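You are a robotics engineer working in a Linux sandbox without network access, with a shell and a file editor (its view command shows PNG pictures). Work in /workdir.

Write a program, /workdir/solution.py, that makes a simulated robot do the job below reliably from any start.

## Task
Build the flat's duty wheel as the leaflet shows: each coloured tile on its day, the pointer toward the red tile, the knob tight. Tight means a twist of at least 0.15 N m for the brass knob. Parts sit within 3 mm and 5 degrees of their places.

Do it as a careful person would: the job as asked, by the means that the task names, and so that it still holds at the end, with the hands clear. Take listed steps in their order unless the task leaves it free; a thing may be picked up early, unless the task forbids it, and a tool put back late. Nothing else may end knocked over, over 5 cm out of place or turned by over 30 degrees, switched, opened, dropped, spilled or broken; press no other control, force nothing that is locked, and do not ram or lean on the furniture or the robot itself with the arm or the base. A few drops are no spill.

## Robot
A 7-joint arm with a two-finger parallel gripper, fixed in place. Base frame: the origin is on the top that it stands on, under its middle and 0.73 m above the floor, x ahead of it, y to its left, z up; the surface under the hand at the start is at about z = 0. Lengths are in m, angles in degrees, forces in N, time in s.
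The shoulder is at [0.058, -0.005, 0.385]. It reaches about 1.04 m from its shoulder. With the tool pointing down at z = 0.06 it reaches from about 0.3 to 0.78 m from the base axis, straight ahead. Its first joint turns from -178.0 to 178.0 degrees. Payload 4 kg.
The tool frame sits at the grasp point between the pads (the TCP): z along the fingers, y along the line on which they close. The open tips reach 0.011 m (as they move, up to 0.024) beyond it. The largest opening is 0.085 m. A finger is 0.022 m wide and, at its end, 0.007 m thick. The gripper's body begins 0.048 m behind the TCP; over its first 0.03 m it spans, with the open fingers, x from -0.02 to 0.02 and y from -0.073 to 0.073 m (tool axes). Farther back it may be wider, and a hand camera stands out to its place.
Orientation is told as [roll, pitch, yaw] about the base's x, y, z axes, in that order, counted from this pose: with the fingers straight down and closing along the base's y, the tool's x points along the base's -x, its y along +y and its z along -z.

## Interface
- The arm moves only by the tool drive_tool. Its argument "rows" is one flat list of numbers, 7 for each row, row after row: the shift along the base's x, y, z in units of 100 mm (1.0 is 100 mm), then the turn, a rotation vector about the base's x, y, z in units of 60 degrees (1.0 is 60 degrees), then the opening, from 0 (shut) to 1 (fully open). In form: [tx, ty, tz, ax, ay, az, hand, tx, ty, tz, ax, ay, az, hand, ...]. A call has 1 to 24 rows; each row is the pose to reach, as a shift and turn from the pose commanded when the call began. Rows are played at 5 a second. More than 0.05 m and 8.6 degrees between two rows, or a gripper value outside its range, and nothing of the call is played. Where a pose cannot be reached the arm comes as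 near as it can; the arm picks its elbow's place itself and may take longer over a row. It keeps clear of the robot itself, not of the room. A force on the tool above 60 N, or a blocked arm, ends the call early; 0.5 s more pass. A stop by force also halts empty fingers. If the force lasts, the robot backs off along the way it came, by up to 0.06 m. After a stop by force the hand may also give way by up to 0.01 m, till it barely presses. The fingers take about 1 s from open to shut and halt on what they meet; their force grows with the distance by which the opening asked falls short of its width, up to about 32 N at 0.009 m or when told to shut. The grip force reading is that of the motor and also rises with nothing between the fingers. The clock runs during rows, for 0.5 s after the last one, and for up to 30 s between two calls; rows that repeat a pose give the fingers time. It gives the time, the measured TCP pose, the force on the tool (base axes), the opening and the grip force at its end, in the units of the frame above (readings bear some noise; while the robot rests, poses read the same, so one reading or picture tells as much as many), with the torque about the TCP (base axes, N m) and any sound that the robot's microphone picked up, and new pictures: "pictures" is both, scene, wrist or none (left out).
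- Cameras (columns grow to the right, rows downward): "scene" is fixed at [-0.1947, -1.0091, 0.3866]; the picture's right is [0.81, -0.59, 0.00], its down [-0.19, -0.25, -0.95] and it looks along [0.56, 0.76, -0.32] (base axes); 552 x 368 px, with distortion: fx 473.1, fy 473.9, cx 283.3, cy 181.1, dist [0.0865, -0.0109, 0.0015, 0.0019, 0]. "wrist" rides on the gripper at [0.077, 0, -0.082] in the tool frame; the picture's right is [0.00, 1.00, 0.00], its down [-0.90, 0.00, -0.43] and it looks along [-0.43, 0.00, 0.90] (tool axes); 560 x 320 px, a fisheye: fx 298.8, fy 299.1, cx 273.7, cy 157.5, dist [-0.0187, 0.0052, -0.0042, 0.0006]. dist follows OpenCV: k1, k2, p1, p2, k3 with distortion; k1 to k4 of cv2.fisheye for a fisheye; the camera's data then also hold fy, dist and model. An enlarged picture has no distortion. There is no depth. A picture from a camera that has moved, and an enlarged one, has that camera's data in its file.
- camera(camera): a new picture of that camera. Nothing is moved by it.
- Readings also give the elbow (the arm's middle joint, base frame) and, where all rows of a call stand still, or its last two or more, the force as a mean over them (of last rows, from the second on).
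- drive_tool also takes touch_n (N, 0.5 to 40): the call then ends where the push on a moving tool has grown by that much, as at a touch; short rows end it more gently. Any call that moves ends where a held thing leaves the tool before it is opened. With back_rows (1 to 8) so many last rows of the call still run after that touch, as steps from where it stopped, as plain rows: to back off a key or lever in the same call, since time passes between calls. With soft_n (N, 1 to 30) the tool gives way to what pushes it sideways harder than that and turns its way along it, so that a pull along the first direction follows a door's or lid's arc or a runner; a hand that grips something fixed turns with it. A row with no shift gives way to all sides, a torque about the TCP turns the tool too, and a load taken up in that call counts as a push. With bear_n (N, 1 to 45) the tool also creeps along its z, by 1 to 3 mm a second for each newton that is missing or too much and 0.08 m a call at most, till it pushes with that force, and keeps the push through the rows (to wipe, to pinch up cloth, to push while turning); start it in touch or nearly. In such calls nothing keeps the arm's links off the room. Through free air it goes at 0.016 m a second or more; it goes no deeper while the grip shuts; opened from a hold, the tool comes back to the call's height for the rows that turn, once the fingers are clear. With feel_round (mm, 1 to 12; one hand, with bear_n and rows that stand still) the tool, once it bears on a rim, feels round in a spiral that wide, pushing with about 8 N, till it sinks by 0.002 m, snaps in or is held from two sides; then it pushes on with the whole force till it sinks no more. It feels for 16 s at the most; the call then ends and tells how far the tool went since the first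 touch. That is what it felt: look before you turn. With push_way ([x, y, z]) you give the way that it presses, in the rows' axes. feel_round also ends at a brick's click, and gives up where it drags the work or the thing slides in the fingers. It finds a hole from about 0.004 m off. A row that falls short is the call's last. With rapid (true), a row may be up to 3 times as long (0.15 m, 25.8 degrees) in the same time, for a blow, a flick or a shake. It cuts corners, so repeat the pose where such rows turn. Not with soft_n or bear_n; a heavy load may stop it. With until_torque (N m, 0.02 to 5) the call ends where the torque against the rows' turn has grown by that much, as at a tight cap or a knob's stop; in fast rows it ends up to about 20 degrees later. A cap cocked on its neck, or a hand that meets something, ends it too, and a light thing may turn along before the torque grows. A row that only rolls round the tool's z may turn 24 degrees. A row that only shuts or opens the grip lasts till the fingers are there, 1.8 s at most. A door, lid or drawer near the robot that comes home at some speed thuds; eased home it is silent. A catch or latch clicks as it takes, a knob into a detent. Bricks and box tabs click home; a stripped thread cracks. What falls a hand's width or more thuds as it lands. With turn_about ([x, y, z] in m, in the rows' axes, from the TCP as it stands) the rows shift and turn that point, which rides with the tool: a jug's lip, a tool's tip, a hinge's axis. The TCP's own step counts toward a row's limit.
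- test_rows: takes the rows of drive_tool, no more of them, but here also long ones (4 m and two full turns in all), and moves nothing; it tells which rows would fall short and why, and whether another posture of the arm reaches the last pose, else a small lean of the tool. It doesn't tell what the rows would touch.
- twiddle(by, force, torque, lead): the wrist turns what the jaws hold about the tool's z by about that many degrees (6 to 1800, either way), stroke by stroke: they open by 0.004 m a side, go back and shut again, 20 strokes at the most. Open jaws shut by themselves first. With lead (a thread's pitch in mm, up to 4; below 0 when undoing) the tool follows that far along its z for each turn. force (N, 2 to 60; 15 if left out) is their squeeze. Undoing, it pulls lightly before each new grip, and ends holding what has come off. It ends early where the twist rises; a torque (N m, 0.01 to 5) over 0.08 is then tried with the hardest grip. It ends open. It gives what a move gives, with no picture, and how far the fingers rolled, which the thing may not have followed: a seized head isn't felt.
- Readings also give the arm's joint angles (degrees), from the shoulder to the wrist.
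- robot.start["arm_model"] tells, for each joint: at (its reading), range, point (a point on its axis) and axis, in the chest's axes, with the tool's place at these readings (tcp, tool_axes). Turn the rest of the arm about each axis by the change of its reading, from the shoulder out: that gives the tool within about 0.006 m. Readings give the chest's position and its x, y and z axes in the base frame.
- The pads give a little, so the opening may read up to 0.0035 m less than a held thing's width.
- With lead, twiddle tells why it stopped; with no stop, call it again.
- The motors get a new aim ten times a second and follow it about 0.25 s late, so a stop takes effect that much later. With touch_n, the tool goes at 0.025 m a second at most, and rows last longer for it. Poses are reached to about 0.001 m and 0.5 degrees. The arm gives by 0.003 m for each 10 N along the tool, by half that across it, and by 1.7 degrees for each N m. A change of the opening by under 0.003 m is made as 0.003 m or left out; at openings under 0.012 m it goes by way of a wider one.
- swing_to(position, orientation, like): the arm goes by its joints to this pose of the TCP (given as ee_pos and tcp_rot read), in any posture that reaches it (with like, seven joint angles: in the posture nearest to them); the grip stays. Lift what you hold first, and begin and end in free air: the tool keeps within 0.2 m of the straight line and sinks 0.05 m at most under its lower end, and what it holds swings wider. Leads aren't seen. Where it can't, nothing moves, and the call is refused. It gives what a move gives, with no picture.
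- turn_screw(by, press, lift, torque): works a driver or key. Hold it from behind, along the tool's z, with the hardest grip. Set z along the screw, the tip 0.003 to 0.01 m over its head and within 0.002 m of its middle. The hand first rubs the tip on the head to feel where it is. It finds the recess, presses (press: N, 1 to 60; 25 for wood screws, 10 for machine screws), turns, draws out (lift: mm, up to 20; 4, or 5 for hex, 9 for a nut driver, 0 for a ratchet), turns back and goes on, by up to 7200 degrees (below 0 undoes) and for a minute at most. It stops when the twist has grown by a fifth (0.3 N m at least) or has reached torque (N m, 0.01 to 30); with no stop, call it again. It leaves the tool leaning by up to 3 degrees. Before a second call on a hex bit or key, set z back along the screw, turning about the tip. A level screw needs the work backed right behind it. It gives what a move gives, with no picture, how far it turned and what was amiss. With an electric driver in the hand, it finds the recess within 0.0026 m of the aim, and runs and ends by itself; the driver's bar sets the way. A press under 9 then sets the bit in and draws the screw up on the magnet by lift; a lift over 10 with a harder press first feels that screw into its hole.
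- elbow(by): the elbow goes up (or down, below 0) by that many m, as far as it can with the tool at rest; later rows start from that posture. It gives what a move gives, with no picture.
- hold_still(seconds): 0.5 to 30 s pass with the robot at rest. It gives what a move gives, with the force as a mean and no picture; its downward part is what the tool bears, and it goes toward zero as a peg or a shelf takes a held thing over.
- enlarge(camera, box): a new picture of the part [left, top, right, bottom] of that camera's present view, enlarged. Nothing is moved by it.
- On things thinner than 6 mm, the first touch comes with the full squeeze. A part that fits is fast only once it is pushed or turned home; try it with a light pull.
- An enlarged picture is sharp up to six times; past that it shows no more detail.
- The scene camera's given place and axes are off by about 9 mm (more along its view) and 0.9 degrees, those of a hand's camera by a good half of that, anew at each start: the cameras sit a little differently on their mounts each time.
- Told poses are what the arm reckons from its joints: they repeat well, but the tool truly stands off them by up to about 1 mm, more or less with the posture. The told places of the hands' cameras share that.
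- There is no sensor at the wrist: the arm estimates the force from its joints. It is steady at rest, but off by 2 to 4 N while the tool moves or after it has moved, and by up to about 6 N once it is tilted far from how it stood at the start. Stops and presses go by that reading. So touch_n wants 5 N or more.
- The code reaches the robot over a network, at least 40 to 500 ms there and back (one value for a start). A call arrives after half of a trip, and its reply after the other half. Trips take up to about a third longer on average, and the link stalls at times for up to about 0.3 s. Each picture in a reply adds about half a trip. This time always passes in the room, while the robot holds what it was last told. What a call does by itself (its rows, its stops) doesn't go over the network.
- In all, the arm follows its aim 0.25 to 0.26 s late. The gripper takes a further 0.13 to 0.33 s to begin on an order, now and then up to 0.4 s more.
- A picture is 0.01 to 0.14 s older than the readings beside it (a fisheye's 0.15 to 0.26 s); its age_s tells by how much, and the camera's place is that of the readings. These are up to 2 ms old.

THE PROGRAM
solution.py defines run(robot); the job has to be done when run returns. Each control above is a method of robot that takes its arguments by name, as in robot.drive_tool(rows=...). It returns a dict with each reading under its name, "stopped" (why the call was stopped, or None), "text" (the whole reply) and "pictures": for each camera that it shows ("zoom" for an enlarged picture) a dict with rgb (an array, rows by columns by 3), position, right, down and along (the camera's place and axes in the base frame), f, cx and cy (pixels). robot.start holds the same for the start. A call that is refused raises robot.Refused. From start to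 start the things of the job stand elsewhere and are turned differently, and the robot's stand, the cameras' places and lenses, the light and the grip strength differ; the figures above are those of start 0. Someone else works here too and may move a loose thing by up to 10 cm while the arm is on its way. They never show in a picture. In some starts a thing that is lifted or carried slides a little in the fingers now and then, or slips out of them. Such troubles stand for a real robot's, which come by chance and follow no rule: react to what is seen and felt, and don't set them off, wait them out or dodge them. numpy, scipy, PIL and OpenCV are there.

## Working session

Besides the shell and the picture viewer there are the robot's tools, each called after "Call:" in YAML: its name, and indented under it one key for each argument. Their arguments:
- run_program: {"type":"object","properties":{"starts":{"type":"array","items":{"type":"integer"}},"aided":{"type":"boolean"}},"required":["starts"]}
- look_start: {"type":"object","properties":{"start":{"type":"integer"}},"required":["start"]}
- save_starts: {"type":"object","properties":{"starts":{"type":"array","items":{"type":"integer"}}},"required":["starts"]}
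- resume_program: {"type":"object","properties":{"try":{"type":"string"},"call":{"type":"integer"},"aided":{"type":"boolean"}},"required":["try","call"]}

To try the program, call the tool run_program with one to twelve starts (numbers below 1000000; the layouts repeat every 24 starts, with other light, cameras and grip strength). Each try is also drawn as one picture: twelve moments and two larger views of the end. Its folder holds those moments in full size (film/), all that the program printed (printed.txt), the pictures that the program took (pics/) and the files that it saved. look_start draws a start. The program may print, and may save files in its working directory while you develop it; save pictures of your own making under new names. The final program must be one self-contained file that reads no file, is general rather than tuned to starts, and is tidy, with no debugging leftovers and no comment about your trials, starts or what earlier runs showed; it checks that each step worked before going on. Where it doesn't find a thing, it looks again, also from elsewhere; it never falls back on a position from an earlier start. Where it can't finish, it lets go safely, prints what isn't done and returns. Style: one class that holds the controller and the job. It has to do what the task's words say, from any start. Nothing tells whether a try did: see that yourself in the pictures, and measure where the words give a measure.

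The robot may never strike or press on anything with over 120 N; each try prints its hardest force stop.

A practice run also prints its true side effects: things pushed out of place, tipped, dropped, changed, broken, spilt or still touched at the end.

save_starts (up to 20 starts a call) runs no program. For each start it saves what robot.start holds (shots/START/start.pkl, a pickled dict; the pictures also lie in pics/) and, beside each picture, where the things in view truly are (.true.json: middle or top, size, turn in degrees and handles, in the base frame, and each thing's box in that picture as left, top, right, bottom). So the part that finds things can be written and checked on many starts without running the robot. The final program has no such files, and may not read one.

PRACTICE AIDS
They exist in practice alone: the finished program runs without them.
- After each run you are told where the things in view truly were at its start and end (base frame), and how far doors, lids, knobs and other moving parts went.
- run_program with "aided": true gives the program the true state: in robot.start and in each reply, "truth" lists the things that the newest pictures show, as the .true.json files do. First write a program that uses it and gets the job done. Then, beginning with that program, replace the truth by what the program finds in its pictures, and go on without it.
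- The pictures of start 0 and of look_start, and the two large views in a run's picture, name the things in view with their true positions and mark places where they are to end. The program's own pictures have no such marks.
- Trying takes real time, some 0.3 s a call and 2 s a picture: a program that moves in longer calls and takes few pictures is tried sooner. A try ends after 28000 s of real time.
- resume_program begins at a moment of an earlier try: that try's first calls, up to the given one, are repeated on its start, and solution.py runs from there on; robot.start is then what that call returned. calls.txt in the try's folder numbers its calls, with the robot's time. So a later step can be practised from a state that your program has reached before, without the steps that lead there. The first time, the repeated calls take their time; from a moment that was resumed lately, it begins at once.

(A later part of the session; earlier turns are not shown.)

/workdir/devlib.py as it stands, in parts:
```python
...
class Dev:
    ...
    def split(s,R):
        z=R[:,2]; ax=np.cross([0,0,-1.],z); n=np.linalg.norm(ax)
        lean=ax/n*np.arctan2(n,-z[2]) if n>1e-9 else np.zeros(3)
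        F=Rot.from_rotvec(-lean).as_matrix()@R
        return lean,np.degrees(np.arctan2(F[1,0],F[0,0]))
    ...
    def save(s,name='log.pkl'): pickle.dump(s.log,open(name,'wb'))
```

View /workdir/m1.png

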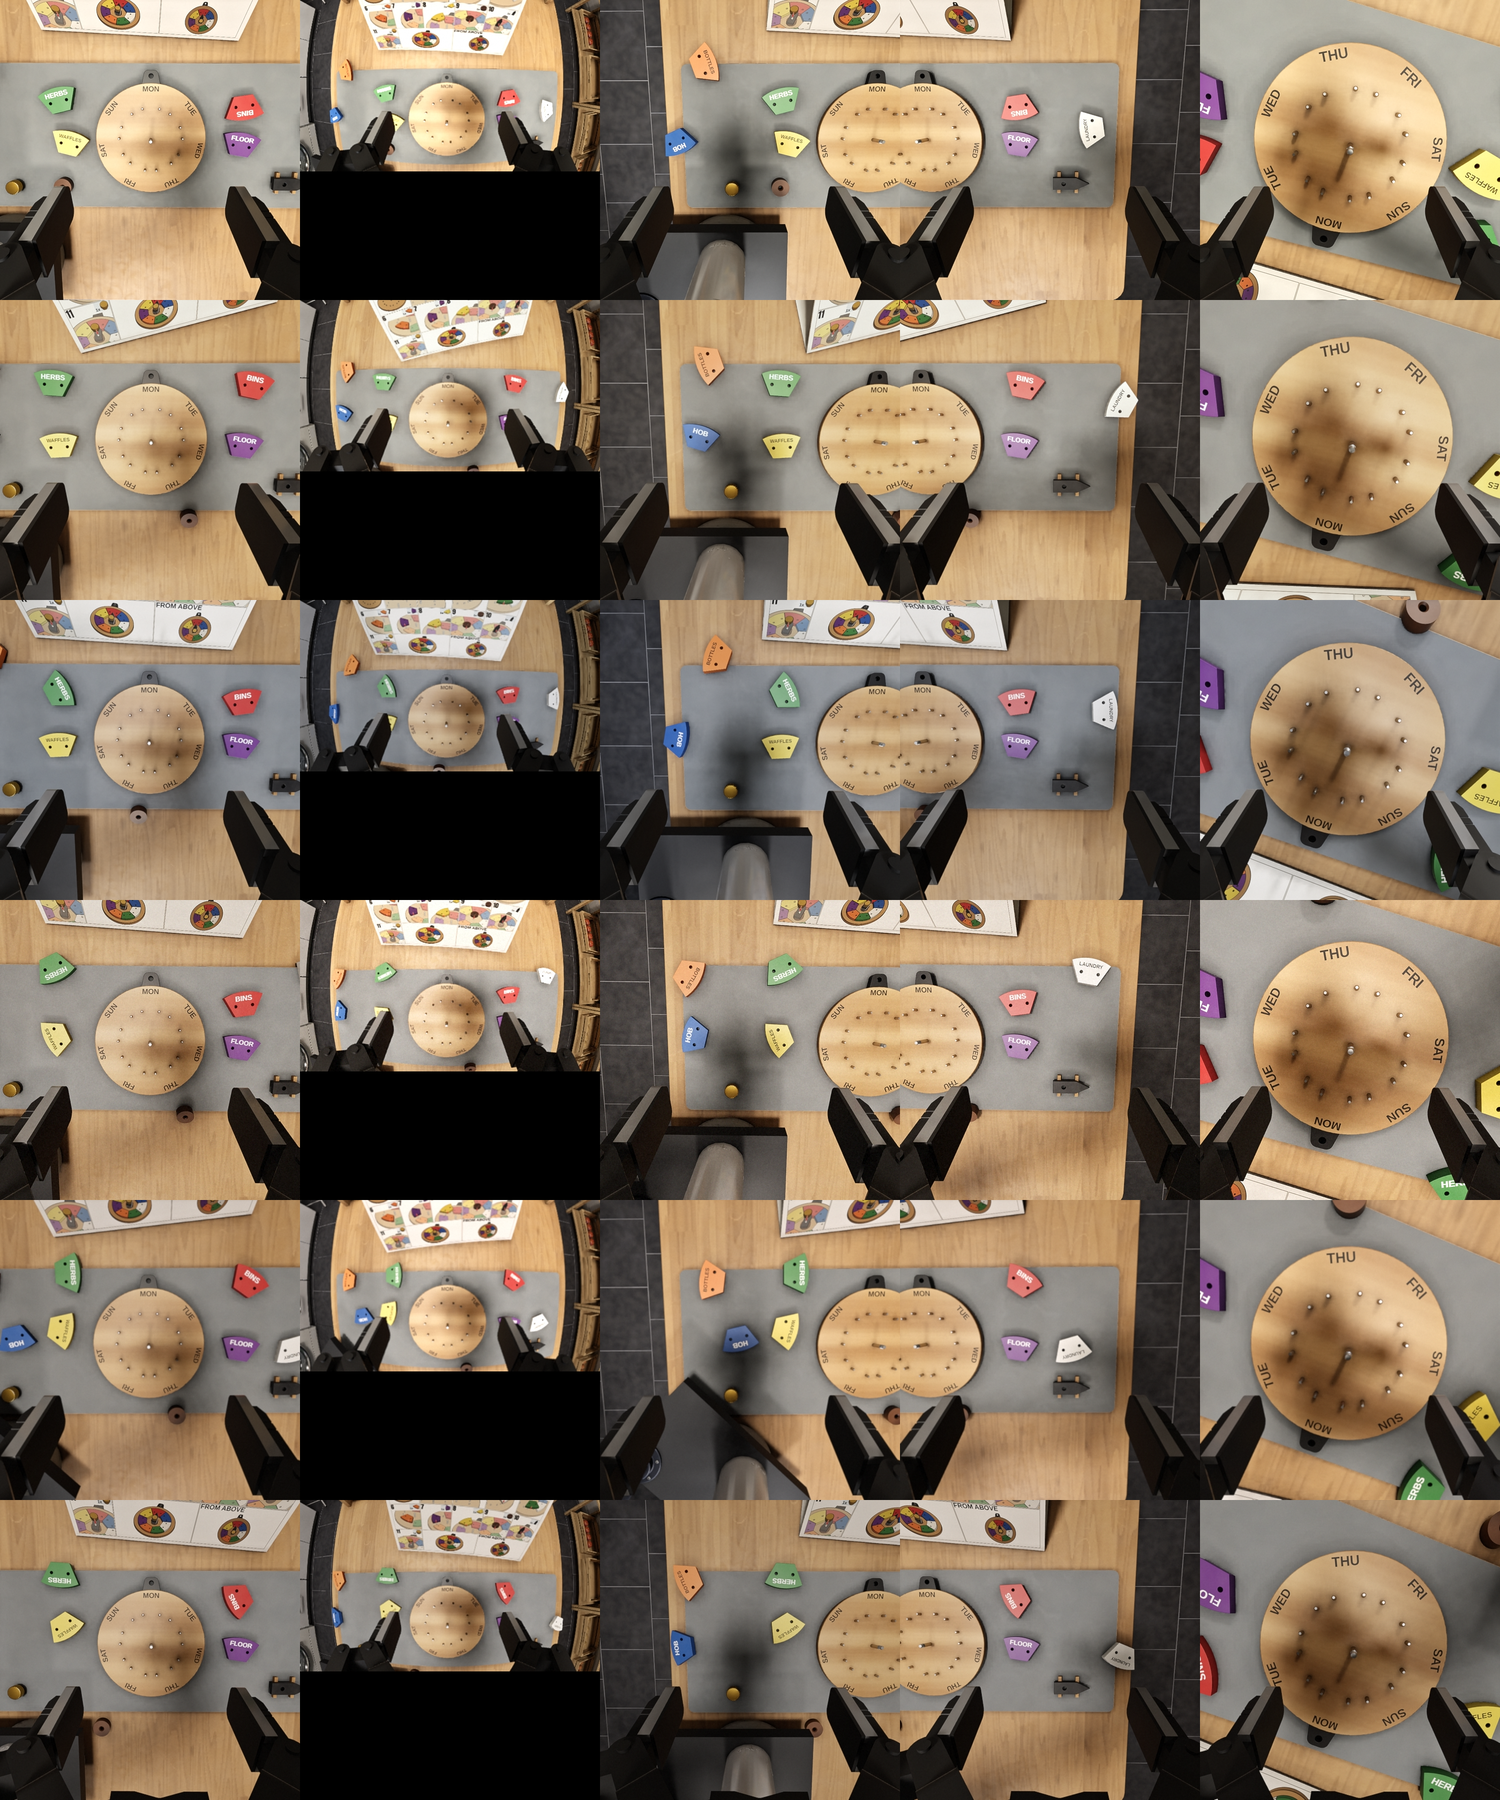

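```bash
cd /workdir
python3 - <<'E'
import pickle,numpy as np,cv2
from PIL import Image
A=pickle.load(open('runs/009_start3/log.pkl','rb'))
B=pickle.load(open('runs/008_start20/log.pkl','rb'))
C=pickle.load(open('runs/009_start9/log.pkl','rb'))
D=pickle.load(open('runs/004_start0/log.pkl','rb'))
def ortho(p,c,half,z,n=560):
    R=np.array([p['right'],p['down'],p['along']]).T
    a=np.linspace(half,-half,n); X=np.stack(np.broadcast_arrays(c[0]+a[:,None],c[1]+a[None,:],z),-1)
    q=(X-p['position'])@R; u=(q[...,:2]/q[...,2:]*p['f']+[p['cx'],p['cy']]).astype(np.float32)
    return cv2.remap(p['rgb'],u[...,0],u[...,1],cv2.INTER_CUBIC)
g=lambda L,t:[p for p in L if p['tag']==t]
im=[g(A,'hand')[0]['rgb'],g(B,'collar')[0]['rgb'],g(C,'knob')[0]['rgb'],g(B,'survey')[1]['rgb'],ortho(g(D,'wheel2')[0],(0.425,-0.325),0.04,0.022),np.array(Image.open('shots/16/pics/000_scene.png'))]
W=Image.new('RGB',(560*3,560*2))
for k,p in enumerate(im): W.paste(Image.fromarray(p),((k%3)*560,(k//3)*560))
W.save('m1.png')
p=g(A,'hand')[0]; print({k:v for k,v in p.items() if k not in('rgb','truth')})
E
```

```text
{'position': array([-0.1545, -1.4414,  0.6661]), 'right': array([ 0.9139, -0.406 ,  0.    ]), 'down': array([-0.1766, -0.3974, -0.9005]), 'along': array([ 0.3656,  0.8229, -0.4349]), 'f': 1033.9, 'cx': 241.8, 'cy': 167.9, 'age_s': 0.024, 'tag': 'hand', 'ee_pos': [0.3307, -0.4497, 0.1495], 'tcp_rot': [-0.2, 0.0, 180.0], 'q': [-31.9, 53.7, 48.8, 89.9, -45.7, 58.2, 94.5], 'opening': 0.0853}
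```

View /workdir/m1.png

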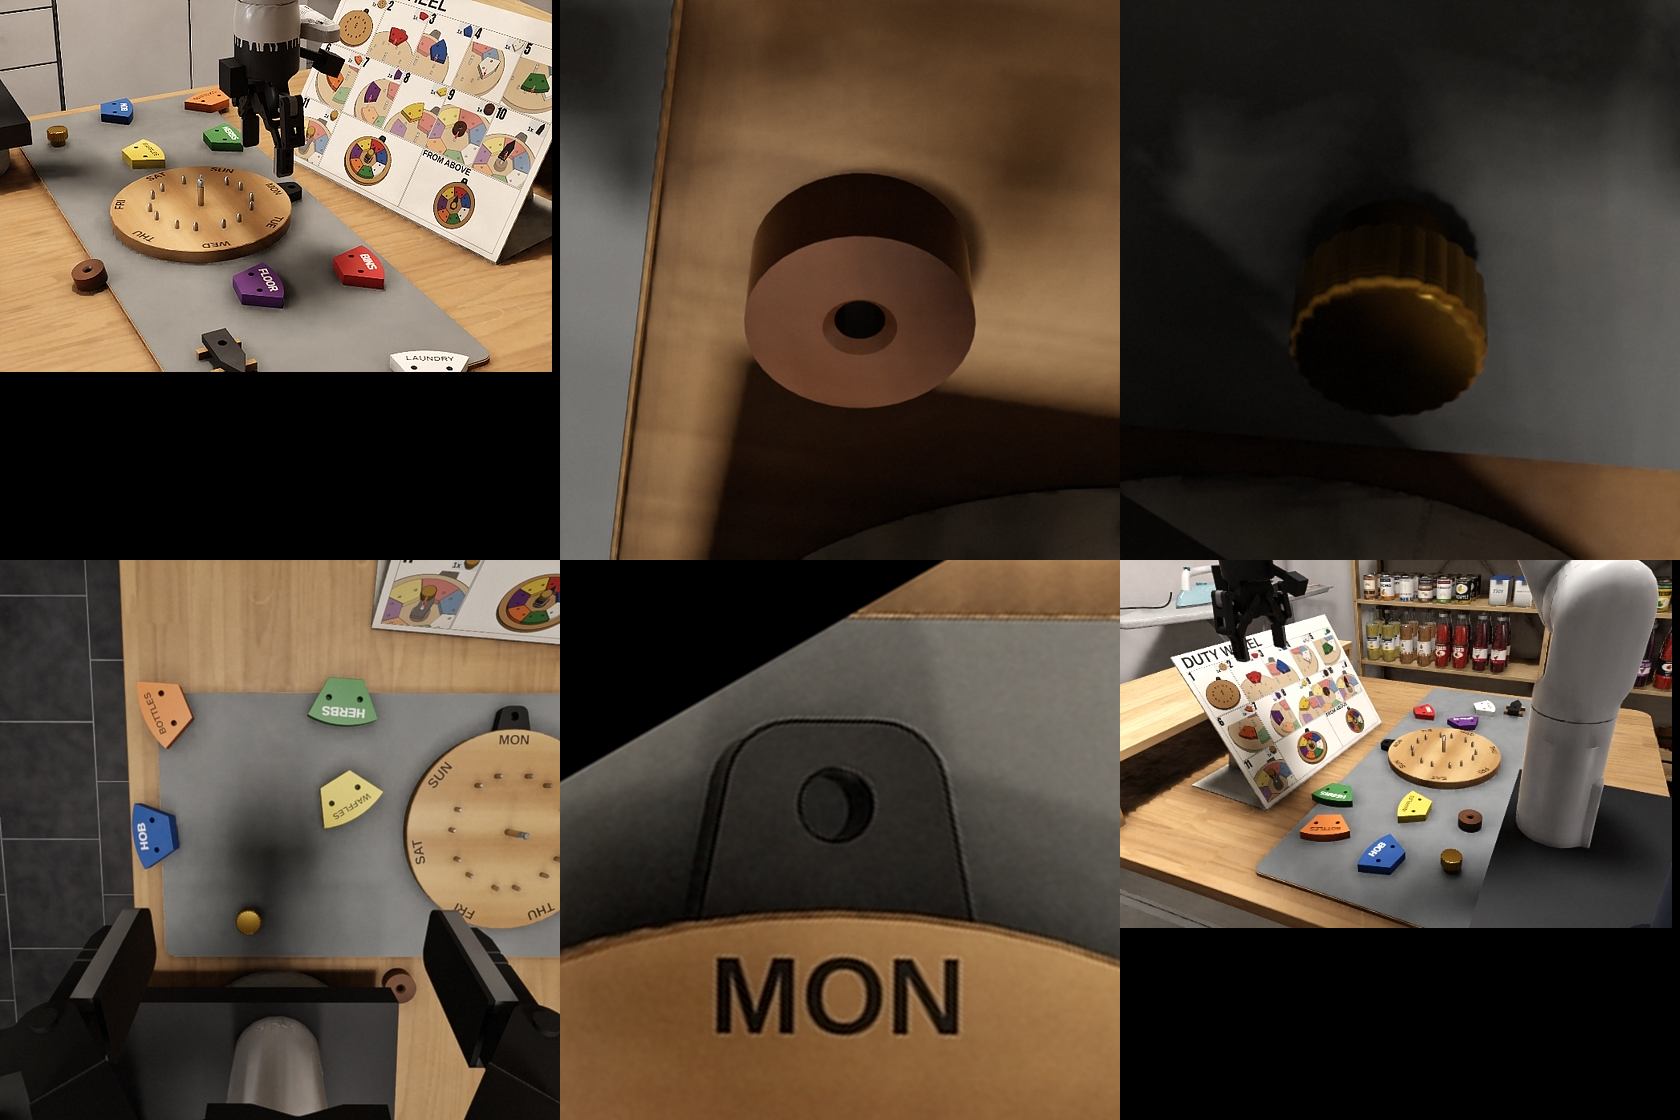

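```bash
cd /workdir; python3 - <<'E'
import pickle,numpy as np,cv2
from PIL import Image
B=pickle.load(open('runs/008_start20/log.pkl','rb')); p=[q for q in B if q['tag']=='survey'][1]
def ray(p,u):
    R=np.array([p['right'],p['down'],p['along']]).T
    if p.get('model')=='radial': x=cv2.undistortPoints(np.array([[u]],float),np.array([[p['f'],0,p['cx']],[0,p['fy'],p['cy']],[0,0,1]]),p['dist'])[0,0]
    else: x=(np.array(u)-[p['cx'],p['cy']])/p['f']
    d=R@np.r_[x,1]; return p['position'],d/np.linalg.norm(d)
def tri(rs):
    A=sum(np.eye(3)-np.outer(d,d) for o,d in rs); b=sum((np.eye(3)-np.outer(d,d))@o for o,d in rs); return np.linalg.solve(A,b).round(3)
s0=pickle.load(open('shots/0/start.pkl','rb'))['pictures']['scene']
Image.fromarray(s0['rgb'][120:260,0:200]).resize((800,560),Image.LANCZOS).save('m1.png')
print('plate top corner',tri([ray(p,(398,441)),ray(s0,(142,167))]))
o,d=ray(p,(384,428)); 
for z in (.05,.06,.07,.08): print(z,(o+d*(z-o[2])/d[2]).round(3))
o,d=ray(p,(398,441)); 
for z in (.09,.1,.11,.12): print(z,(o+d*(z-o[2])/d[2]).round(3))
# leaflet corners in start 0
o,d=ray(p,(372,69)); print('leaflet corner',(o+d*(0-o[2])/d[2]).round(3))
A=pickle.load(open('runs/003_start0/pics/../../../shots/0/start.pkl','rb'))['pictures']
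w=A['wrist']
def rayf(p,u):
    R=np.array([p['right'],p['down'],p['along']]).T
    x=cv2.fisheye.undistortPoints(np.array([[u]],float),np.array([[p['f'],0,p['cx']],[0,p['fy'],p['cy']],[0,0,1]]),p['dist'])[0,0]
    d=R@np.r_[x,1]; return p['position'],d/np.linalg.norm(d)
print('BL',tri([rayf(w,(327,97)),ray(s0,(309,188))]),'BR',tri([rayf(w,(86,132)),ray(s0,(490,242))]),'TL',tri([rayf(w,(371,312)),ray(s0,(351,68))]))
E
```

```text
plate top corner [ 0.12  -0.122  0.115]
0.05 [ 0.106 -0.127  0.05 ]
0.06 [ 0.112 -0.125  0.06 ]
0.07 [ 0.117 -0.122  0.07 ]
0.08 [ 0.123 -0.119  0.08 ]
0.09 [ 0.113 -0.132  0.09 ]
0.1 [ 0.119 -0.129  0.1  ]
0.11 [ 0.125 -0.126  0.11 ]
0.12 [ 0.131 -0.123  0.12 ]
leaflet corner [ 0.519 -0.112  0.   ]
BL [ 0.481 -0.191  0.018] BR [ 0.536 -0.605  0.019] TL [ 0.612 -0.179  0.285]
```

```bash
cd /workdir
cat > p1.py <<'E'
"""Builds the duty wheel: seven tiles on their days, then collar, pointer and knob.

Things are found by fitting their edges to pictures of the wrist camera, whose mounting is
first calibrated on the wheel. Poses are 4 x 4 matrices in the base frame; m, degrees and N.
"""
from types import SimpleNamespace

import cv2
import numpy as np
from scipy.optimize import least_squares
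from scipy.spatial.transform import Rotation

# ---------------------------------------------------------------- poses and solids


def shift(x=0.0, y=0.0, z=0.0):
    pose = np.eye(4)
    pose[:3, 3] = x, y, z
    return pose


def spin(x=0.0, y=0.0, z=0.0):
    """The turn by a rotation vector in degrees."""
    pose = np.eye(4)
    pose[:3, :3] = cv2.Rodrigues(np.radians(np.array([x, y, z], float)))[0]
    return pose


def nudge(step):
    """The pose of six numbers: a shift and a rotation vector."""
    return shift(*step[:3]) @ spin(*step[3:])


def inverse(pose):
    return np.linalg.inv(pose)


def place(pose, points):
    return np.asarray(points) @ pose[:3, :3].T + pose[:3, 3]


def rotation_vector(pose):
    return Rotation.from_matrix(pose[:3, :3]).as_rotvec(degrees=True)


def apart(a, b):
    """The distance and the angle between two poses."""
    return np.linalg.norm(a[:3, 3] - b[:3, 3]), np.linalg.norm(rotation_vector(inverse(a) @ b))


def wrap(angle):
    return (angle + 180) % 360 - 180


def bearing(vector):
    return np.degrees(np.arctan2(vector[1], vector[0]))


def slant(pose):
    """The angle between a pose's z and straight up."""
    return np.degrees(np.arccos(np.clip(pose[2, 2], -1, 1)))


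def tipped(angle, toward):
    """The turn that tips straight up by an angle toward a bearing."""
    return spin(z=toward) @ spin(y=angle) @ spin(z=-toward)


def turned(pose, turn):
    """A pose turned on the spot about the base's axes."""
    result = pose.copy()
    result[:3, :3] = turn[:3, :3] @ pose[:3, :3]
    return result


def level(pose):
    """A pose tipped upright by the shortest way."""
    return turned(pose, tipped(-slant(pose), bearing(pose[:2, 2])))


def arc(radius, count, first=0.0, last=None, centre=(0.0, 0.0)):
    angles = np.radians(np.linspace(first, 360 if last is None else last, count, endpoint=last is not None))
    return np.c_[np.cos(angles), np.sin(angles)] * radius + centre


def prism(outline, low, high):
    """A convex solid over an anticlockwise outline: the points p with normals @ p <= limits."""
    outline = np.array(outline, float)
    sides = np.roll(outline, -1, 0) - outline
    outward = np.c_[sides[:, 1], -sides[:, 0]] / np.linalg.norm(sides, axis=1)[:, None]
    normals = np.vstack([np.c_[outward, np.zeros(len(sides))], [[0, 0, 1], [0, 0, -1]]])
    limits = np.r_[(outward * outline).sum(1), high, -low]
    return SimpleNamespace(outline=outline, low=low, high=high, normals=normals, limits=limits)


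def block(xs, ys, zs):
    (x0, x1), (y0, y1) = sorted(xs), sorted(ys)
    return prism([(x0, y0), (x1, y0), (x1, y1), (x0, y1)], min(zs), max(zs))


def trace(line, z, spacing, closed=True):
    """Evenly spread points along a level polygon, each with its direction: rows of six."""
    line = np.vstack([line, line[:1]]) if closed else np.array(line)
    steps = np.diff(line, axis=0)
    lengths = np.linalg.norm(steps, axis=1)
    ends = np.cumsum(lengths)
    count = max(8, int(ends[-1] / spacing))
    along = (np.arange(count) + 0.5) * ends[-1] / count
    side = np.searchsorted(ends, along)
    ways = steps[side] / lengths[side, None]
    points = line[side + 1] - ways * (ends[side] - along)[:, None]
    return np.c_[points, np.full(count, z), ways, np.zeros(count)]


def shell(solid, spacing):
    """Points all over a solid's sides."""
    ring = np.vstack([trace(solid.outline, 0, spacing)[:, :2], solid.outline])
    heights = np.linspace(solid.low, solid.high, int((solid.high - solid.low) / spacing) + 2)
    return np.vstack([np.c_[ring, np.full(len(ring), z)] for z in heights])


def gap(points, pose, solid):
    """How far the nearest of some points stays out of a solid (below 0: inside it)."""
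    return (place(inverse(pose), points) @ solid.normals.T - solid.limits).max(1).min()


def hidden(points, eye, pose, solid):
    """Which points a solid hides from an eye."""
    back = inverse(pose)
    points = place(back, points)
    rays = place(back, eye) - points
    rays /= np.linalg.norm(rays, axis=1)[:, None]
    room, rate = solid.limits - points @ solid.normals.T, rays @ solid.normals.T
    reach = room / np.where(abs(rate) < 1e-9, 1e-9, rate)
    enters = np.where(rate <= -1e-9, reach, 0).max(1).clip(0)
    leaves = np.where(rate > -1e-9, reach, np.inf).min(1)
    return leaves - enters > 0.001


def shape(solids, holes=(), spacing=0.003, **facts):
    """A thing of stacked prisms with holes right through; the last prism is its top."""
    top = solids[-1]
    lines = [trace(s.outline, z, spacing) for s in solids for z in (s.low, s.high)]
    lines += [trace(hole, z, spacing / 2) for hole in holes for z in (0.0, top.high)]
    ring = trace(top.outline, top.high, 0.005)[:, :3]
    middle = np.r_[(top.outline.max(0) + top.outline.min(0)) / 2, top.high / 2]
    centre = ring.mean(0)
    return SimpleNamespace(solids=solids, edges=np.vstack(lines), spacing=spacing, height=top.high, middle=middle,
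                           radius=np.linalg.norm(ring - middle, axis=1).max(),
                           face=np.vstack([centre + (ring - centre) * part for part in (0.5, 0.85)]), **facts)


# ---------------------------------------------------------------- the kit

# A part's origin is under the place where it is gripped, and the jaws close along its y.
# A tile's y points away from the stud; the pointer's x is its tip; the wheel's x is Monday.
TILE_RADIUS, POINTER_HOLE = 0.070, -0.014
TILE = shape([prism(np.vstack([[(-0.0202, -0.026), (0.0202, -0.026)],
                               arc(0.096, 9, 64.85, 115.15, (0, -TILE_RADIUS))]), 0, 0.015)],
             [arc(0.0036, 16, centre=(x, -0.004)) for x in (-0.018, 0.018)], width=0.052, round=False)
COLLAR = shape([prism(arc(0.020, 36), 0, 0.018)], [arc(0.0065, 24)], width=0.040, round=True)
POINTER = shape([prism([(-0.038, -0.014), (0.014, -0.014), (0.044, 0), (0.014, 0.014), (-0.038, 0.014)], 0, 0.010)],
                [arc(0.0051, 20, centre=(POINTER_HOLE, 0))], width=0.028, round=False)
KNOB = shape([prism(arc(0.011, 24), 0, 0.011), prism(arc(0.0157, 36), 0.011, 0.0257)], spacing=0.002,
             width=0.032, round=True)

WHEEL_RADIUS, WHEEL_HEIGHT, MAT_HEIGHT, PIN_HEIGHT, STUD_HEIGHT = 0.120, 0.018, 0.008, 0.0125, 0.039
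DISC = prism(arc(WHEEL_RADIUS, 96), -WHEEL_HEIGHT, 0)
HANGER = prism([(0.118, -0.0195), (0.140, -0.017), (0.147, -0.010), (0.147, 0.010), (0.140, 0.017), (0.118, 0.0195)],
               -WHEEL_HEIGHT, -0.004)
STUD = prism(arc(0.004, 8), 0, STUD_HEIGHT)
LEAFLET = prism([(0, 0), (0.2, 0), (0.132, 0.265)], -0.21, 0.21)

# The leaflet's steps in their order: the tiles go clockwise from Monday, which is at the hanger.
COLOURS = ("red", "blue", "white", "green", "orange", "purple", "yellow")
HUES = dict(red=358, orange=24, yellow=50, green=135, blue=216, purple=280)
SHAPES = {**{colour: TILE for colour in COLOURS}, "collar": COLLAR, "pointer": POINTER, "knob": KNOB}
SEATS = {**{colour: spin(z=-day * 360 / 7) @ shift(x=TILE_RADIUS) @ spin(z=-90) for day, colour in enumerate(COLOURS)},
         "collar": shift(), "pointer": shift(-POINTER_HOLE, 0, COLLAR.height),
         "knob": shift(z=COLLAR.height + POINTER.height)}
PINS = {colour: place(SEATS[colour], [(x, -0.004, PIN_HEIGHT) for x in (-0.018, 0.018)]) for colour in COLOURS}


def wheel_shape(tiles=()):
    """The wheel's edges while these tiles are on it."""
    lines = [trace(DISC.outline, z, 0.006) for z in (DISC.low, DISC.high)]
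    lines += [trace(HANGER.outline, HANGER.high, 0.004, closed=False), trace(arc(0.003, 16), STUD_HEIGHT, 0.001)]
    for colour in COLOURS:
        if colour in tiles:
            top = TILE.edges[TILE.edges[:, 2] > 0][::3]
            lines.append(np.c_[place(SEATS[colour], top[:, :3]), top[:, 3:] @ SEATS[colour][:3, :3].T])
        else:
            lines += [trace(arc(0.0017, 16, centre=pin[:2]), PIN_HEIGHT, 0.002) for pin in PINS[colour]]
    return SimpleNamespace(solids=[DISC], edges=np.vstack(lines), spacing=0.006, height=0.0, middle=np.zeros(3),
                           radius=0.15)


# ---------------------------------------------------------------- pictures


def make_view(picture, mount):
    """A picture with its camera; mount is how the camera truly stands off its told pose."""
    told = shift(*picture["position"])
    told[:3, :3] = Rotation.from_matrix(np.c_[picture["right"], picture["down"], picture["along"]]).as_matrix()
    return SimpleNamespace(rgb=np.asarray(picture["rgb"], np.float32), told=told, pose=told @ mount, blockers=[],
                           focal=np.array([picture["f"], picture.get("fy", picture["f"])]),
                           centre=np.array([picture["cx"], picture["cy"]]),
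                           fisheye=picture["dist"] if picture.get("model") == "fisheye" else None)


def project(view, points):
    seen = place(inverse(view.pose), points)
    if view.fisheye is None:
        return seen[..., :2] / np.maximum(seen[..., 2:], 1e-3) * view.focal + view.centre
    off = np.maximum(np.linalg.norm(seen[..., :2], axis=-1, keepdims=True), 1e-9)
    angle = np.arctan2(off, seen[..., 2:])
    bent = angle * np.polyval([*view.fisheye[::-1], 1], np.minimum(angle, 1.3) ** 2)
    return seen[..., :2] / off * bent * view.focal + view.centre


def rays(view, pixels):
    """The directions, in the base frame, of pixels of a view without distortion."""
    flat = (pixels - view.centre) / view.focal
    return np.concatenate([flat, np.ones(flat.shape[:-1] + (1,))], -1) @ view.pose[:3, :3].T


def at_height(view, pixel, z):
    eye, ray = view.pose[:3, 3], rays(view, np.asarray(pixel, float))
    return eye + ray * (z - eye[2]) / ray[2]


def within(view, pixels, border=2):
    return ((pixels >= border) & (pixels < np.array(view.rgb.shape[1::-1]) - 1 - border)).all(-1)


def sample(image, pixels):
    grid = np.asarray(pixels, np.float32).reshape(-1, pixels.shape[-2], 2)
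    values = cv2.remap(image, grid, None, cv2.INTER_LINEAR, borderMode=cv2.BORDER_REPLICATE)
    return values.reshape(pixels.shape[:-1] + image.shape[2:])


def reframe(view, target, half, scale, overhead=False):
    """The square round a point at so many m a pixel: seen straight on, or as a plan at its height."""
    eye = view.pose[:3, 3]
    way = target - eye
    off = np.degrees(np.arctan2(np.hypot(way[0], way[1]), -way[2]))
    pose = shift(*eye) @ tipped(0 if overhead else -off, bearing(way)) @ spin(x=180)
    depth = way @ pose[:3, 2]
    size = 2 * int(half / scale) + 1
    new = SimpleNamespace(pose=pose, focal=np.full(2, depth / scale), centre=np.zeros(2), fisheye=None,
                          blockers=view.blockers)
    new.centre = size // 2 - project(new, target)
    pixels = project(view, eye + rays(new, np.dstack(np.meshgrid(np.arange(size), np.arange(size)))))
    shrink = view.focal[0] * scale / np.linalg.norm(way)
    new.rgb = sample(cv2.GaussianBlur(view.rgb, (0, 0), max(0.3, 0.4 * shrink)), pixels)
    new.known = cv2.erode(within(view, pixels).astype(np.float32), np.ones((3, 3)))
    return new


def contrasts(view):
    """For each pixel the tensor (xx, xy, yy) of how fast brightness and colour change there."""
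    if not hasattr(view, "tensor"):
        tones = np.log(cv2.GaussianBlur(view.rgb, (0, 0), 0.8) + 12)
        tones = cv2.transform(tones, np.array([[0.33, 0.33, 0.33], [1.5, -1.5, 0], [0.75, 0.75, -1.5]]))
        gx, gy = (cv2.Sobel(tones, cv2.CV_32F, dx, 1 - dx, scale=1 / 8) for dx in (1, 0))
        view.tensor = np.dstack([(gx * gx).sum(2), (gx * gy).sum(2), (gy * gy).sum(2)])
    return view.tensor


def saturated(contrast):
    return contrast ** 2 / (contrast ** 2 + 0.025 ** 2)


def edge_field(view, blur):
    """For each pixel of a reframed view its edge: the normal at twice its angle, as long as it is clear."""
    xx, xy, yy = np.moveaxis(contrasts(view), 2, 0)
    strength = np.sqrt(np.hypot(xx - yy, 2 * xy))
    crest = strength / (cv2.dilate(strength, np.ones((3, 3))) + 1e-6)
    field = np.dstack([xx - yy, 2 * xy]) * (view.known * saturated(strength) * crest ** 2 / (xx + yy + 1e-9))[..., None]
    return cv2.GaussianBlur(field, (0, 0), blur)


def visible_edges(view, thing, pose, outline=True):
    """The edge points of a thing that a view shows: in its frame, as pixels, and their normals."""
    eye = view.pose[:3, 3]
    own_eye = place(inverse(pose), eye)
    edges = [thing.edges]
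    for solid in thing.solids if outline else ():
        facing = (solid.normals @ own_eye > solid.limits)[:-2]
        edges += [[[*corner, z, 0, 0, 1]] for corner in solid.outline[facing != np.roll(facing, 1)]
                  for z in np.arange(solid.low + 0.002, solid.high - 0.001, thing.spacing)]
    edges = np.vstack(edges)
    points = place(pose, edges[:, :3])
    pixels = project(view, points)
    ways = project(view, points + edges[:, 3:] @ pose[:3, :3].T * 1e-4) - pixels
    lengths = np.linalg.norm(ways, axis=1)
    shown = within(view, pixels) & (lengths > 0.25 * lengths.max())
    for where, solid in [(pose, solid) for solid in thing.solids] + view.blockers:
        shown[shown] = ~hidden(points[shown], eye, where, solid)
    return edges[shown, :3], pixels[shown], ways[shown, ::-1] * [1, -1] / lengths[shown, None]


def match(field, pixels, normals):
    """How well edge points match an edge field at each shift, and the shift of the first score."""
    corner = pixels.min(0).astype(int)
    cells = np.round(pixels - corner).astype(int)
    template = np.zeros((*(cells.max(0)[::-1] + 1), 2), np.float32)
    doubled = np.c_[normals[:, 0] ** 2 - normals[:, 1] ** 2, 2 * normals[:, 0] * normals[:, 1]]
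    np.add.at(template, (cells[:, 1], cells[:, 0]), doubled / len(cells))
    return cv2.matchTemplate(field, template, cv2.TM_CCORR), -corner


def nearby_edges(view, pixels, normals, reach):
    """Along each normal, the offsets and the clearness of the picture's four best edges."""
    steps = np.arange(-np.ceil(reach) - 1, np.ceil(reach) + 1.1, 0.5)
    line = pixels[:, None] + steps[:, None] * normals[:, None]
    sideways = normals[:, None, ::-1] * [1.5, -1.5]
    xx, xy, yy = np.moveaxis(sum(sample(contrasts(view), line + k * sideways) for k in (-1, 0, 1)) / 3, 2, 0)
    nx, ny = normals[:, :1], normals[:, 1:]
    across = xx * nx * nx + 2 * xy * nx * ny + yy * ny * ny
    profile = np.sqrt(np.maximum(across - 2 * (xx + yy - across), 0))
    before, here, after = profile[:, :-4], profile[:, 2:-2], profile[:, 4:]
    peaks = np.where((here > profile[:, 1:-3]) & (here >= profile[:, 3:-1]), here, 0)
    offsets = steps[2:-2] + np.clip((after - before) / (2 * (2 * here - before - after) + 1e-9), -0.5, 0.5)
    best = np.argsort(-peaks, 1)[:, :4]
    peaks = np.take_along_axis(peaks, best, 1)
    return np.take_along_axis(offsets, best, 1), saturated(peaks) * np.sqrt(peaks / (peaks[:, :1] + 1e-9))


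def refine(view, thing, pose, freedom, reach=0.002):
    """Draws a pose onto the picture's edges; gives the share of its edges found there, and the pose.

    freedom: how far it may go along and about the thing's own axes, as six standard deviations.
    """
    start, freedom = pose, np.array(freedom, float)
    per_metre = view.focal[0] / np.linalg.norm(place(pose, thing.middle) - view.pose[:3, 3])
    finest = max(0.9, 0.0003 * per_metre)
    probes = np.array([1e-4, 1e-4, 1e-4, 0.1, 0.1, 0.1])
    score = 0.0
    for spread in np.geomspace(max(reach * per_metre, finest), finest, 4):
        points, pixels, normals = visible_edges(view, thing, pose)
        if len(points) < 20:
            return 0.0, pose
        offsets, clearness = nearby_edges(view, pixels, normals, 2.5 * spread)

        def moved(trial):
            return ((project(view, place(trial, points)) - pixels) * normals).sum(1)

        slopes = np.array([moved(pose @ nudge(probe)) for probe in np.diag(probes)]).T / probes * freedom
        for _ in range(5):
            errors = offsets - moved(pose)[:, None]
            likeness = clearness * np.exp(-0.5 * (errors / spread) ** 2)
            weights = likeness / (likeness.sum(1, keepdims=True) + 0.15) / spread ** 2
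            gone = inverse(start) @ pose
            gone = np.r_[gone[:3, 3], rotation_vector(gone)] / freedom
            step = np.linalg.solve(slopes.T * weights.sum(1) @ slopes + np.eye(6),
                                   slopes.T @ (weights * errors).sum(1) - gone)
            pose = pose @ nudge(step * freedom)
        score = likeness.max(1).mean()
    return score, pose


def locate(view, thing, guesses, reach, freedom, tries=4):
    """The best fit of a thing near some guessed poses, which are first slid over the picture."""
    scale = thing.radius / 50
    patch = reframe(view, place(guesses[0], thing.middle), 1.3 * thing.radius + reach, scale)
    field, slid = edge_field(patch, 1.0), []
    for guess in guesses:
        _, pixels, normals = visible_edges(patch, thing, guess)
        if len(pixels) >= 20:
            scores, first = match(field, pixels, normals)
            rows, columns = np.indices(scores.shape)
            scores[np.hypot(columns + first[0], rows + first[1]) * scale > reach] = -1
            _, score, _, best = cv2.minMaxLoc(scores)
            middle = place(guess, thing.middle)
            slid.append((score, shift(*at_height(patch, project(patch, middle) + first + best, middle[2]) - middle) @ guess))
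    slid.sort(key=lambda fit: -fit[0])
    return max((refine(view, thing, pose, freedom, 2 * scale) for _, pose in slid[:tries]),
               key=lambda fit: fit[0], default=(0.0, guesses[0]))


def scan(view, thing, centre, half, scale, yaws, count):
    """The poses, best first, at which the outline of an upright thing at the centre's height may be seen."""
    top = np.r_[centre[:2], centre[2] + thing.height]
    plan = reframe(view, top, half, scale, overhead=True)
    field = edge_field(plan, 0.8)
    edges = thing.edges[abs(thing.edges[:, 2] - thing.height) < 1e-6]
    best, best_yaw = np.zeros((2, *field.shape[:2]), np.float32)
    for yaw in yaws:
        pose = shift(*centre) @ spin(z=yaw)
        ways = edges[:, 3:] @ pose[:3, :3].T
        scores, first = match(field, project(plan, place(pose, edges[:, :3])), ways[:, 1::-1])
        column, row = first + len(field) // 2
        window = np.s_[row:row + scores.shape[0], column:column + scores.shape[1]]
        best_yaw[window][scores > best[window]] = yaw
        best[window] = np.maximum(best[window], scores)
    found = []
    for _ in range(count):
        _, score, _, pixel = cv2.minMaxLoc(best)
        spot = at_height(plan, pixel, top[2])
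        found.append((score, shift(spot[0], spot[1], centre[2]) @ spin(z=best_yaw[pixel[::-1]])))
        cv2.circle(best, pixel, int(0.6 * thing.radius / scale), 0, -1)
    return found


def face_colour(view, thing, pose):
    """Hue (degrees), saturation and value of a part's upper face."""
    points = thing.face if pose[2, 2] > 0 else thing.face * [1, 1, 0]
    rgb = np.median(sample(view.rgb, project(view, place(pose, points))), 0)
    return cv2.cvtColor(np.float32([[rgb / 255]]), cv2.COLOR_RGB2HSV)[0, 0]
E
cat > t1.py <<'E'
import pickle,glob,time,sys,json
exec(open('p1.py').read())
def truth(st):
    T={}
    for c in('scene','wrist'):
        for t in json.load(open(f'shots/{st%24}/pics/000_{c}.true.json'))['things']: T[t['name'].split()[0] if 'tile' in t['name'] else t['name'].split()[-1]]=t
    m=T['knob']['yaw']+90; T['W']=shift(*T['knob']['centre'][:2],0.026)@spin(z=m)@shift(0.11,-0.31)
    return T
DS={int(f.split('start')[1].split('/')[0]):pickle.load(open(f,'rb')) for f in sorted(glob.glob('runs/009_*/log.pkl'))+['runs/008_start20/log.pkl']}
def draw(view,items):
    im=view.rgb.astype(np.uint8).copy()
    for th,T in items:
        _,px,_=visible_edges(view,th,T)
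        for u in px: cv2.circle(im,tuple(int(v) for v in np.round(u*16)),14,(0,255,0),-1,cv2.LINE_AA,4)
    return im
def sheet(ims,cols,out='m1.png',size=400):
    ims=[cv2.resize(i,(size,int(size*i.shape[0]/i.shape[1])),interpolation=cv2.INTER_AREA) for i in ims]
    W=np.zeros((size*((len(ims)+cols-1)//cols),size*cols,3),np.uint8)
    for k,i in enumerate(ims): W[k//cols*size:k//cols*size+i.shape[0],k%cols*size:k%cols*size+size]=i
    cv2.imwrite(out,W[...,::-1])
np.set_printoptions(precision=2,suppress=True,linewidth=200)
E
cat > t2.py <<'E'
exec(open('t1.py').read())
WS=wheel_shape(); M={}
for st,L in DS.items():
    T=truth(st); t0=time.time()
    v=make_view([p for p in L if p['tag']=='leaflet'][0],np.eye(4))
    c=scan(v,WS,np.r_[v.pose[:2,3],0.026],0.7,0.004,[0],3); print(st,'scan',[(round(s,2),(p[:2,3]-T['W'][:2,3])*1e3) for s,p in c])
    W=c[0][1]; V=[make_view(p,np.eye(4)) for p in L if p['tag']=='wheel']; fits=[]
    for k,v in enumerate(V):
        g=[W@spin(z=a) for a in (np.arange(0,360,1.5) if k==0 else (-1.5,0,1.5))]
        s,P=locate(v,WS,g,0.03,[.01,.01,.01,1,1,3],7); W=level(P); fits.append(P)
        print('   ',round(s,2),(P[:3,3]-T['W'][:3,3])*1e3,rotation_vector(inverse(T['W'])@P))
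    marks=WS.edges[::4,:3]; U=[project(v,place(P,marks)) for v,P in zip(V,fits)]
    def res(x):
        out=[]
        for v,u in zip(V,U):
            v.pose=v.told@nudge(x[:6]); out.append(project(v,place(W@nudge(x[6:]),marks))-u)
        return np.ravel(out)
    r=least_squares(res,np.zeros(12),x_scale=[1e-3]*3+[.2]*3+[1e-3]*3+[.2]*3,loss='soft_l1'); Wf=W@nudge(r.x[6:])
    print('  mount',r.x[:3]*1e3,r.x[3:6],'wheel',(Wf[:3,3]-T['W'][:3,3])*1e3,rotation_vector(inverse(T['W'])@Wf),'rms',np.sqrt((r.fun.reshape(len(V),-1)**2).mean(1)),round(time.time()-t0,1))
    M[st]=(nudge(r.x[:6]),Wf)
pickle.dump(M,open('mounts.pkl','wb'))
E
python3 t2.py
```

```text
11 scan [(0.64, array([8.2, 0.8])), (0.25, array([ -71.8, -551.2])), (0.22, array([ 140.2, -551.2]))]
    0.85 [-1.99  0.65 -5.31] [0.1  0.58 0.29]
    0.74 [ 0.31  1.36 -5.38] [-0.02  0.61  0.35]
    0.74 [ 0.7  0.2 -4.5] [-0.81 -0.35  0.14]
    0.72 [-1.65 -0.98 -5.25] [-0.5  -0.31  0.33]
    0.79 [ 0.21  0.73 -5.12] [ 0.58 -0.76  0.14]
  mount [ 0.6  -0.82 -3.9 ] [-0.66 -0.24  0.06] wheel [-0.34  0.54 -0.79] [-0.   -0.15  0.09] rms [0.22 0.2  0.4  0.26 0.31] 1.0
3 scan [(0.59, array([ 2.5, -0.2])), (0.25, array([ -97.5, -560.2])), (0.2, array([ 154.5, -564.2]))]
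    0.83 [-6.33  1.08  5.38] [0.37 0.02 0.01]
    0.72 [-8.71 -0.27  1.83] [0.25 0.18 0.02]
    0.76 [ 1.06 -6.    3.33] [-0.11  0.12  0.02]
    0.75 [ 2.61 -6.09  4.18] [-0.06  0.16 -0.12]
    0.78 [4.9  5.51 3.73] [ 0.1  -0.25  0.2 ]
  mount [-0.66  5.39  5.74] [ 0.08 -0.25 -0.05] wheel [-0.63  0.61  0.65] [ 0.09  0.01 -0.01] rms [0.68 0.71 0.85 0.83 0.42] 0.9
4 scan [(0.66, array([ 3.2, -0.7])), (0.26, array([ -96.8, -552.7])), (0.24, array([ 143.2, -556.7]))]
    0.81 [ 0.22 -3.13 -0.92] [ 0.06  0.51 -0.23]
    0.7 [-0.23 -2.81 -1.53] [ 0.1   0.65 -0.15]
    0.71 [ 1.35 -0.11 -0.63] [-0.65  0.01 -0.46]
    0.72 [ 0.86 -0.57 -1.82] [-0.56 -0.1  -0.16]
    0.76 [-1.14 -0.94 -0.96] [ 0.27 -0.57 -0.38]
  mount [ 2.1  -2.09 -0.21] [-0.49 -0.13 -0.55] wheel [-0.16 -1.43 -0.9 ] [-0.08 -0.1   0.16] rms [0.33 0.71 0.54 0.22 0.56] 0.9
7 scan [(0.65, array([ 1.3, -0.4])), (0.25, array([ -82.7, -552.4])), (0.23, array([ 141.3, -556.4]))]
    0.88 [-2.54 -0.58 -1.14] [ 0.2   0.22 -0.55]
    0.74 [-2.24 -0.82 -2.02] [ 0.3   0.35 -0.47]
    0.75 [-0.31 -1.41 -1.03] [-0.24  0.33 -0.57]
    0.74 [-0.82 -1.97 -0.67] [-0.42  0.15 -0.48]
    0.82 [-0.53 -0.59 -1.16] [ 0.17 -0.2  -0.6 ]
  mount [ 0.67  0.43 -0.3 ] [-0.18 -0.2  -0.27] wheel [-1.26 -0.81 -0.42] [ 0.04  0.06 -0.38] rms [0.35 0.51 0.49 0.23 0.55] 1.0
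9 scan [(0.64, array([0.22, 0.52])), (0.24, array([ 328.22, -467.48])), (0.22, array([ 564.22, -343.48]))]
    0.8 [2.91 2.3  0.67] [ 0.37 -0.14  0.22]
    0.72 [1.46 1.79 2.82] [ 0.4  -0.66  0.38]
    0.71 [-2.75  1.57  3.01] [-0.01  0.24  0.38]
    0.71 [-3.72  2.35  1.82] [0.16 0.55 0.05]
    0.77 [-2.57 -3.47  2.73] [-0.17  0.19  0.44]
  mount [ 3.2  -0.68 -0.16] [ 0.51 -0.24  0.35] wheel [-0.88 -0.05  1.07] [ 0.03  0.06 -0.12] rms [0.78 0.79 0.94 0.44 0.75] 1.0
20 scan [(0.61, array([ 0.8, -2.7])), (0.21, array([ -99.2, -550.7])), (0.21, array([ 136.8, -546.7]))]
    0.83 [  2.92   6.78 -11.66] [ 0.51 -0.46 -0.08]
    0.74 [ 8.27  9.56 -8.35] [ 0.6  -0.52  0.05]
    0.73 [ -5.3    7.63 -10.88] [0.37 0.61 0.18]
    0.72 [-10.6    3.91  -8.78] [ 0.42  0.69 -0.27]
    0.78 [ -0.45  -6.72 -10.23] [-0.4   0.14 -0.1 ]
  mount [ -3.19   0.45 -13.07] [ 0.6  -0.12 -0.29] wheel [-0.11  2.02  0.42] [0.11 0.   0.16] rms [0.46 0.33 0.16 0.43 0.23] 1.0
```

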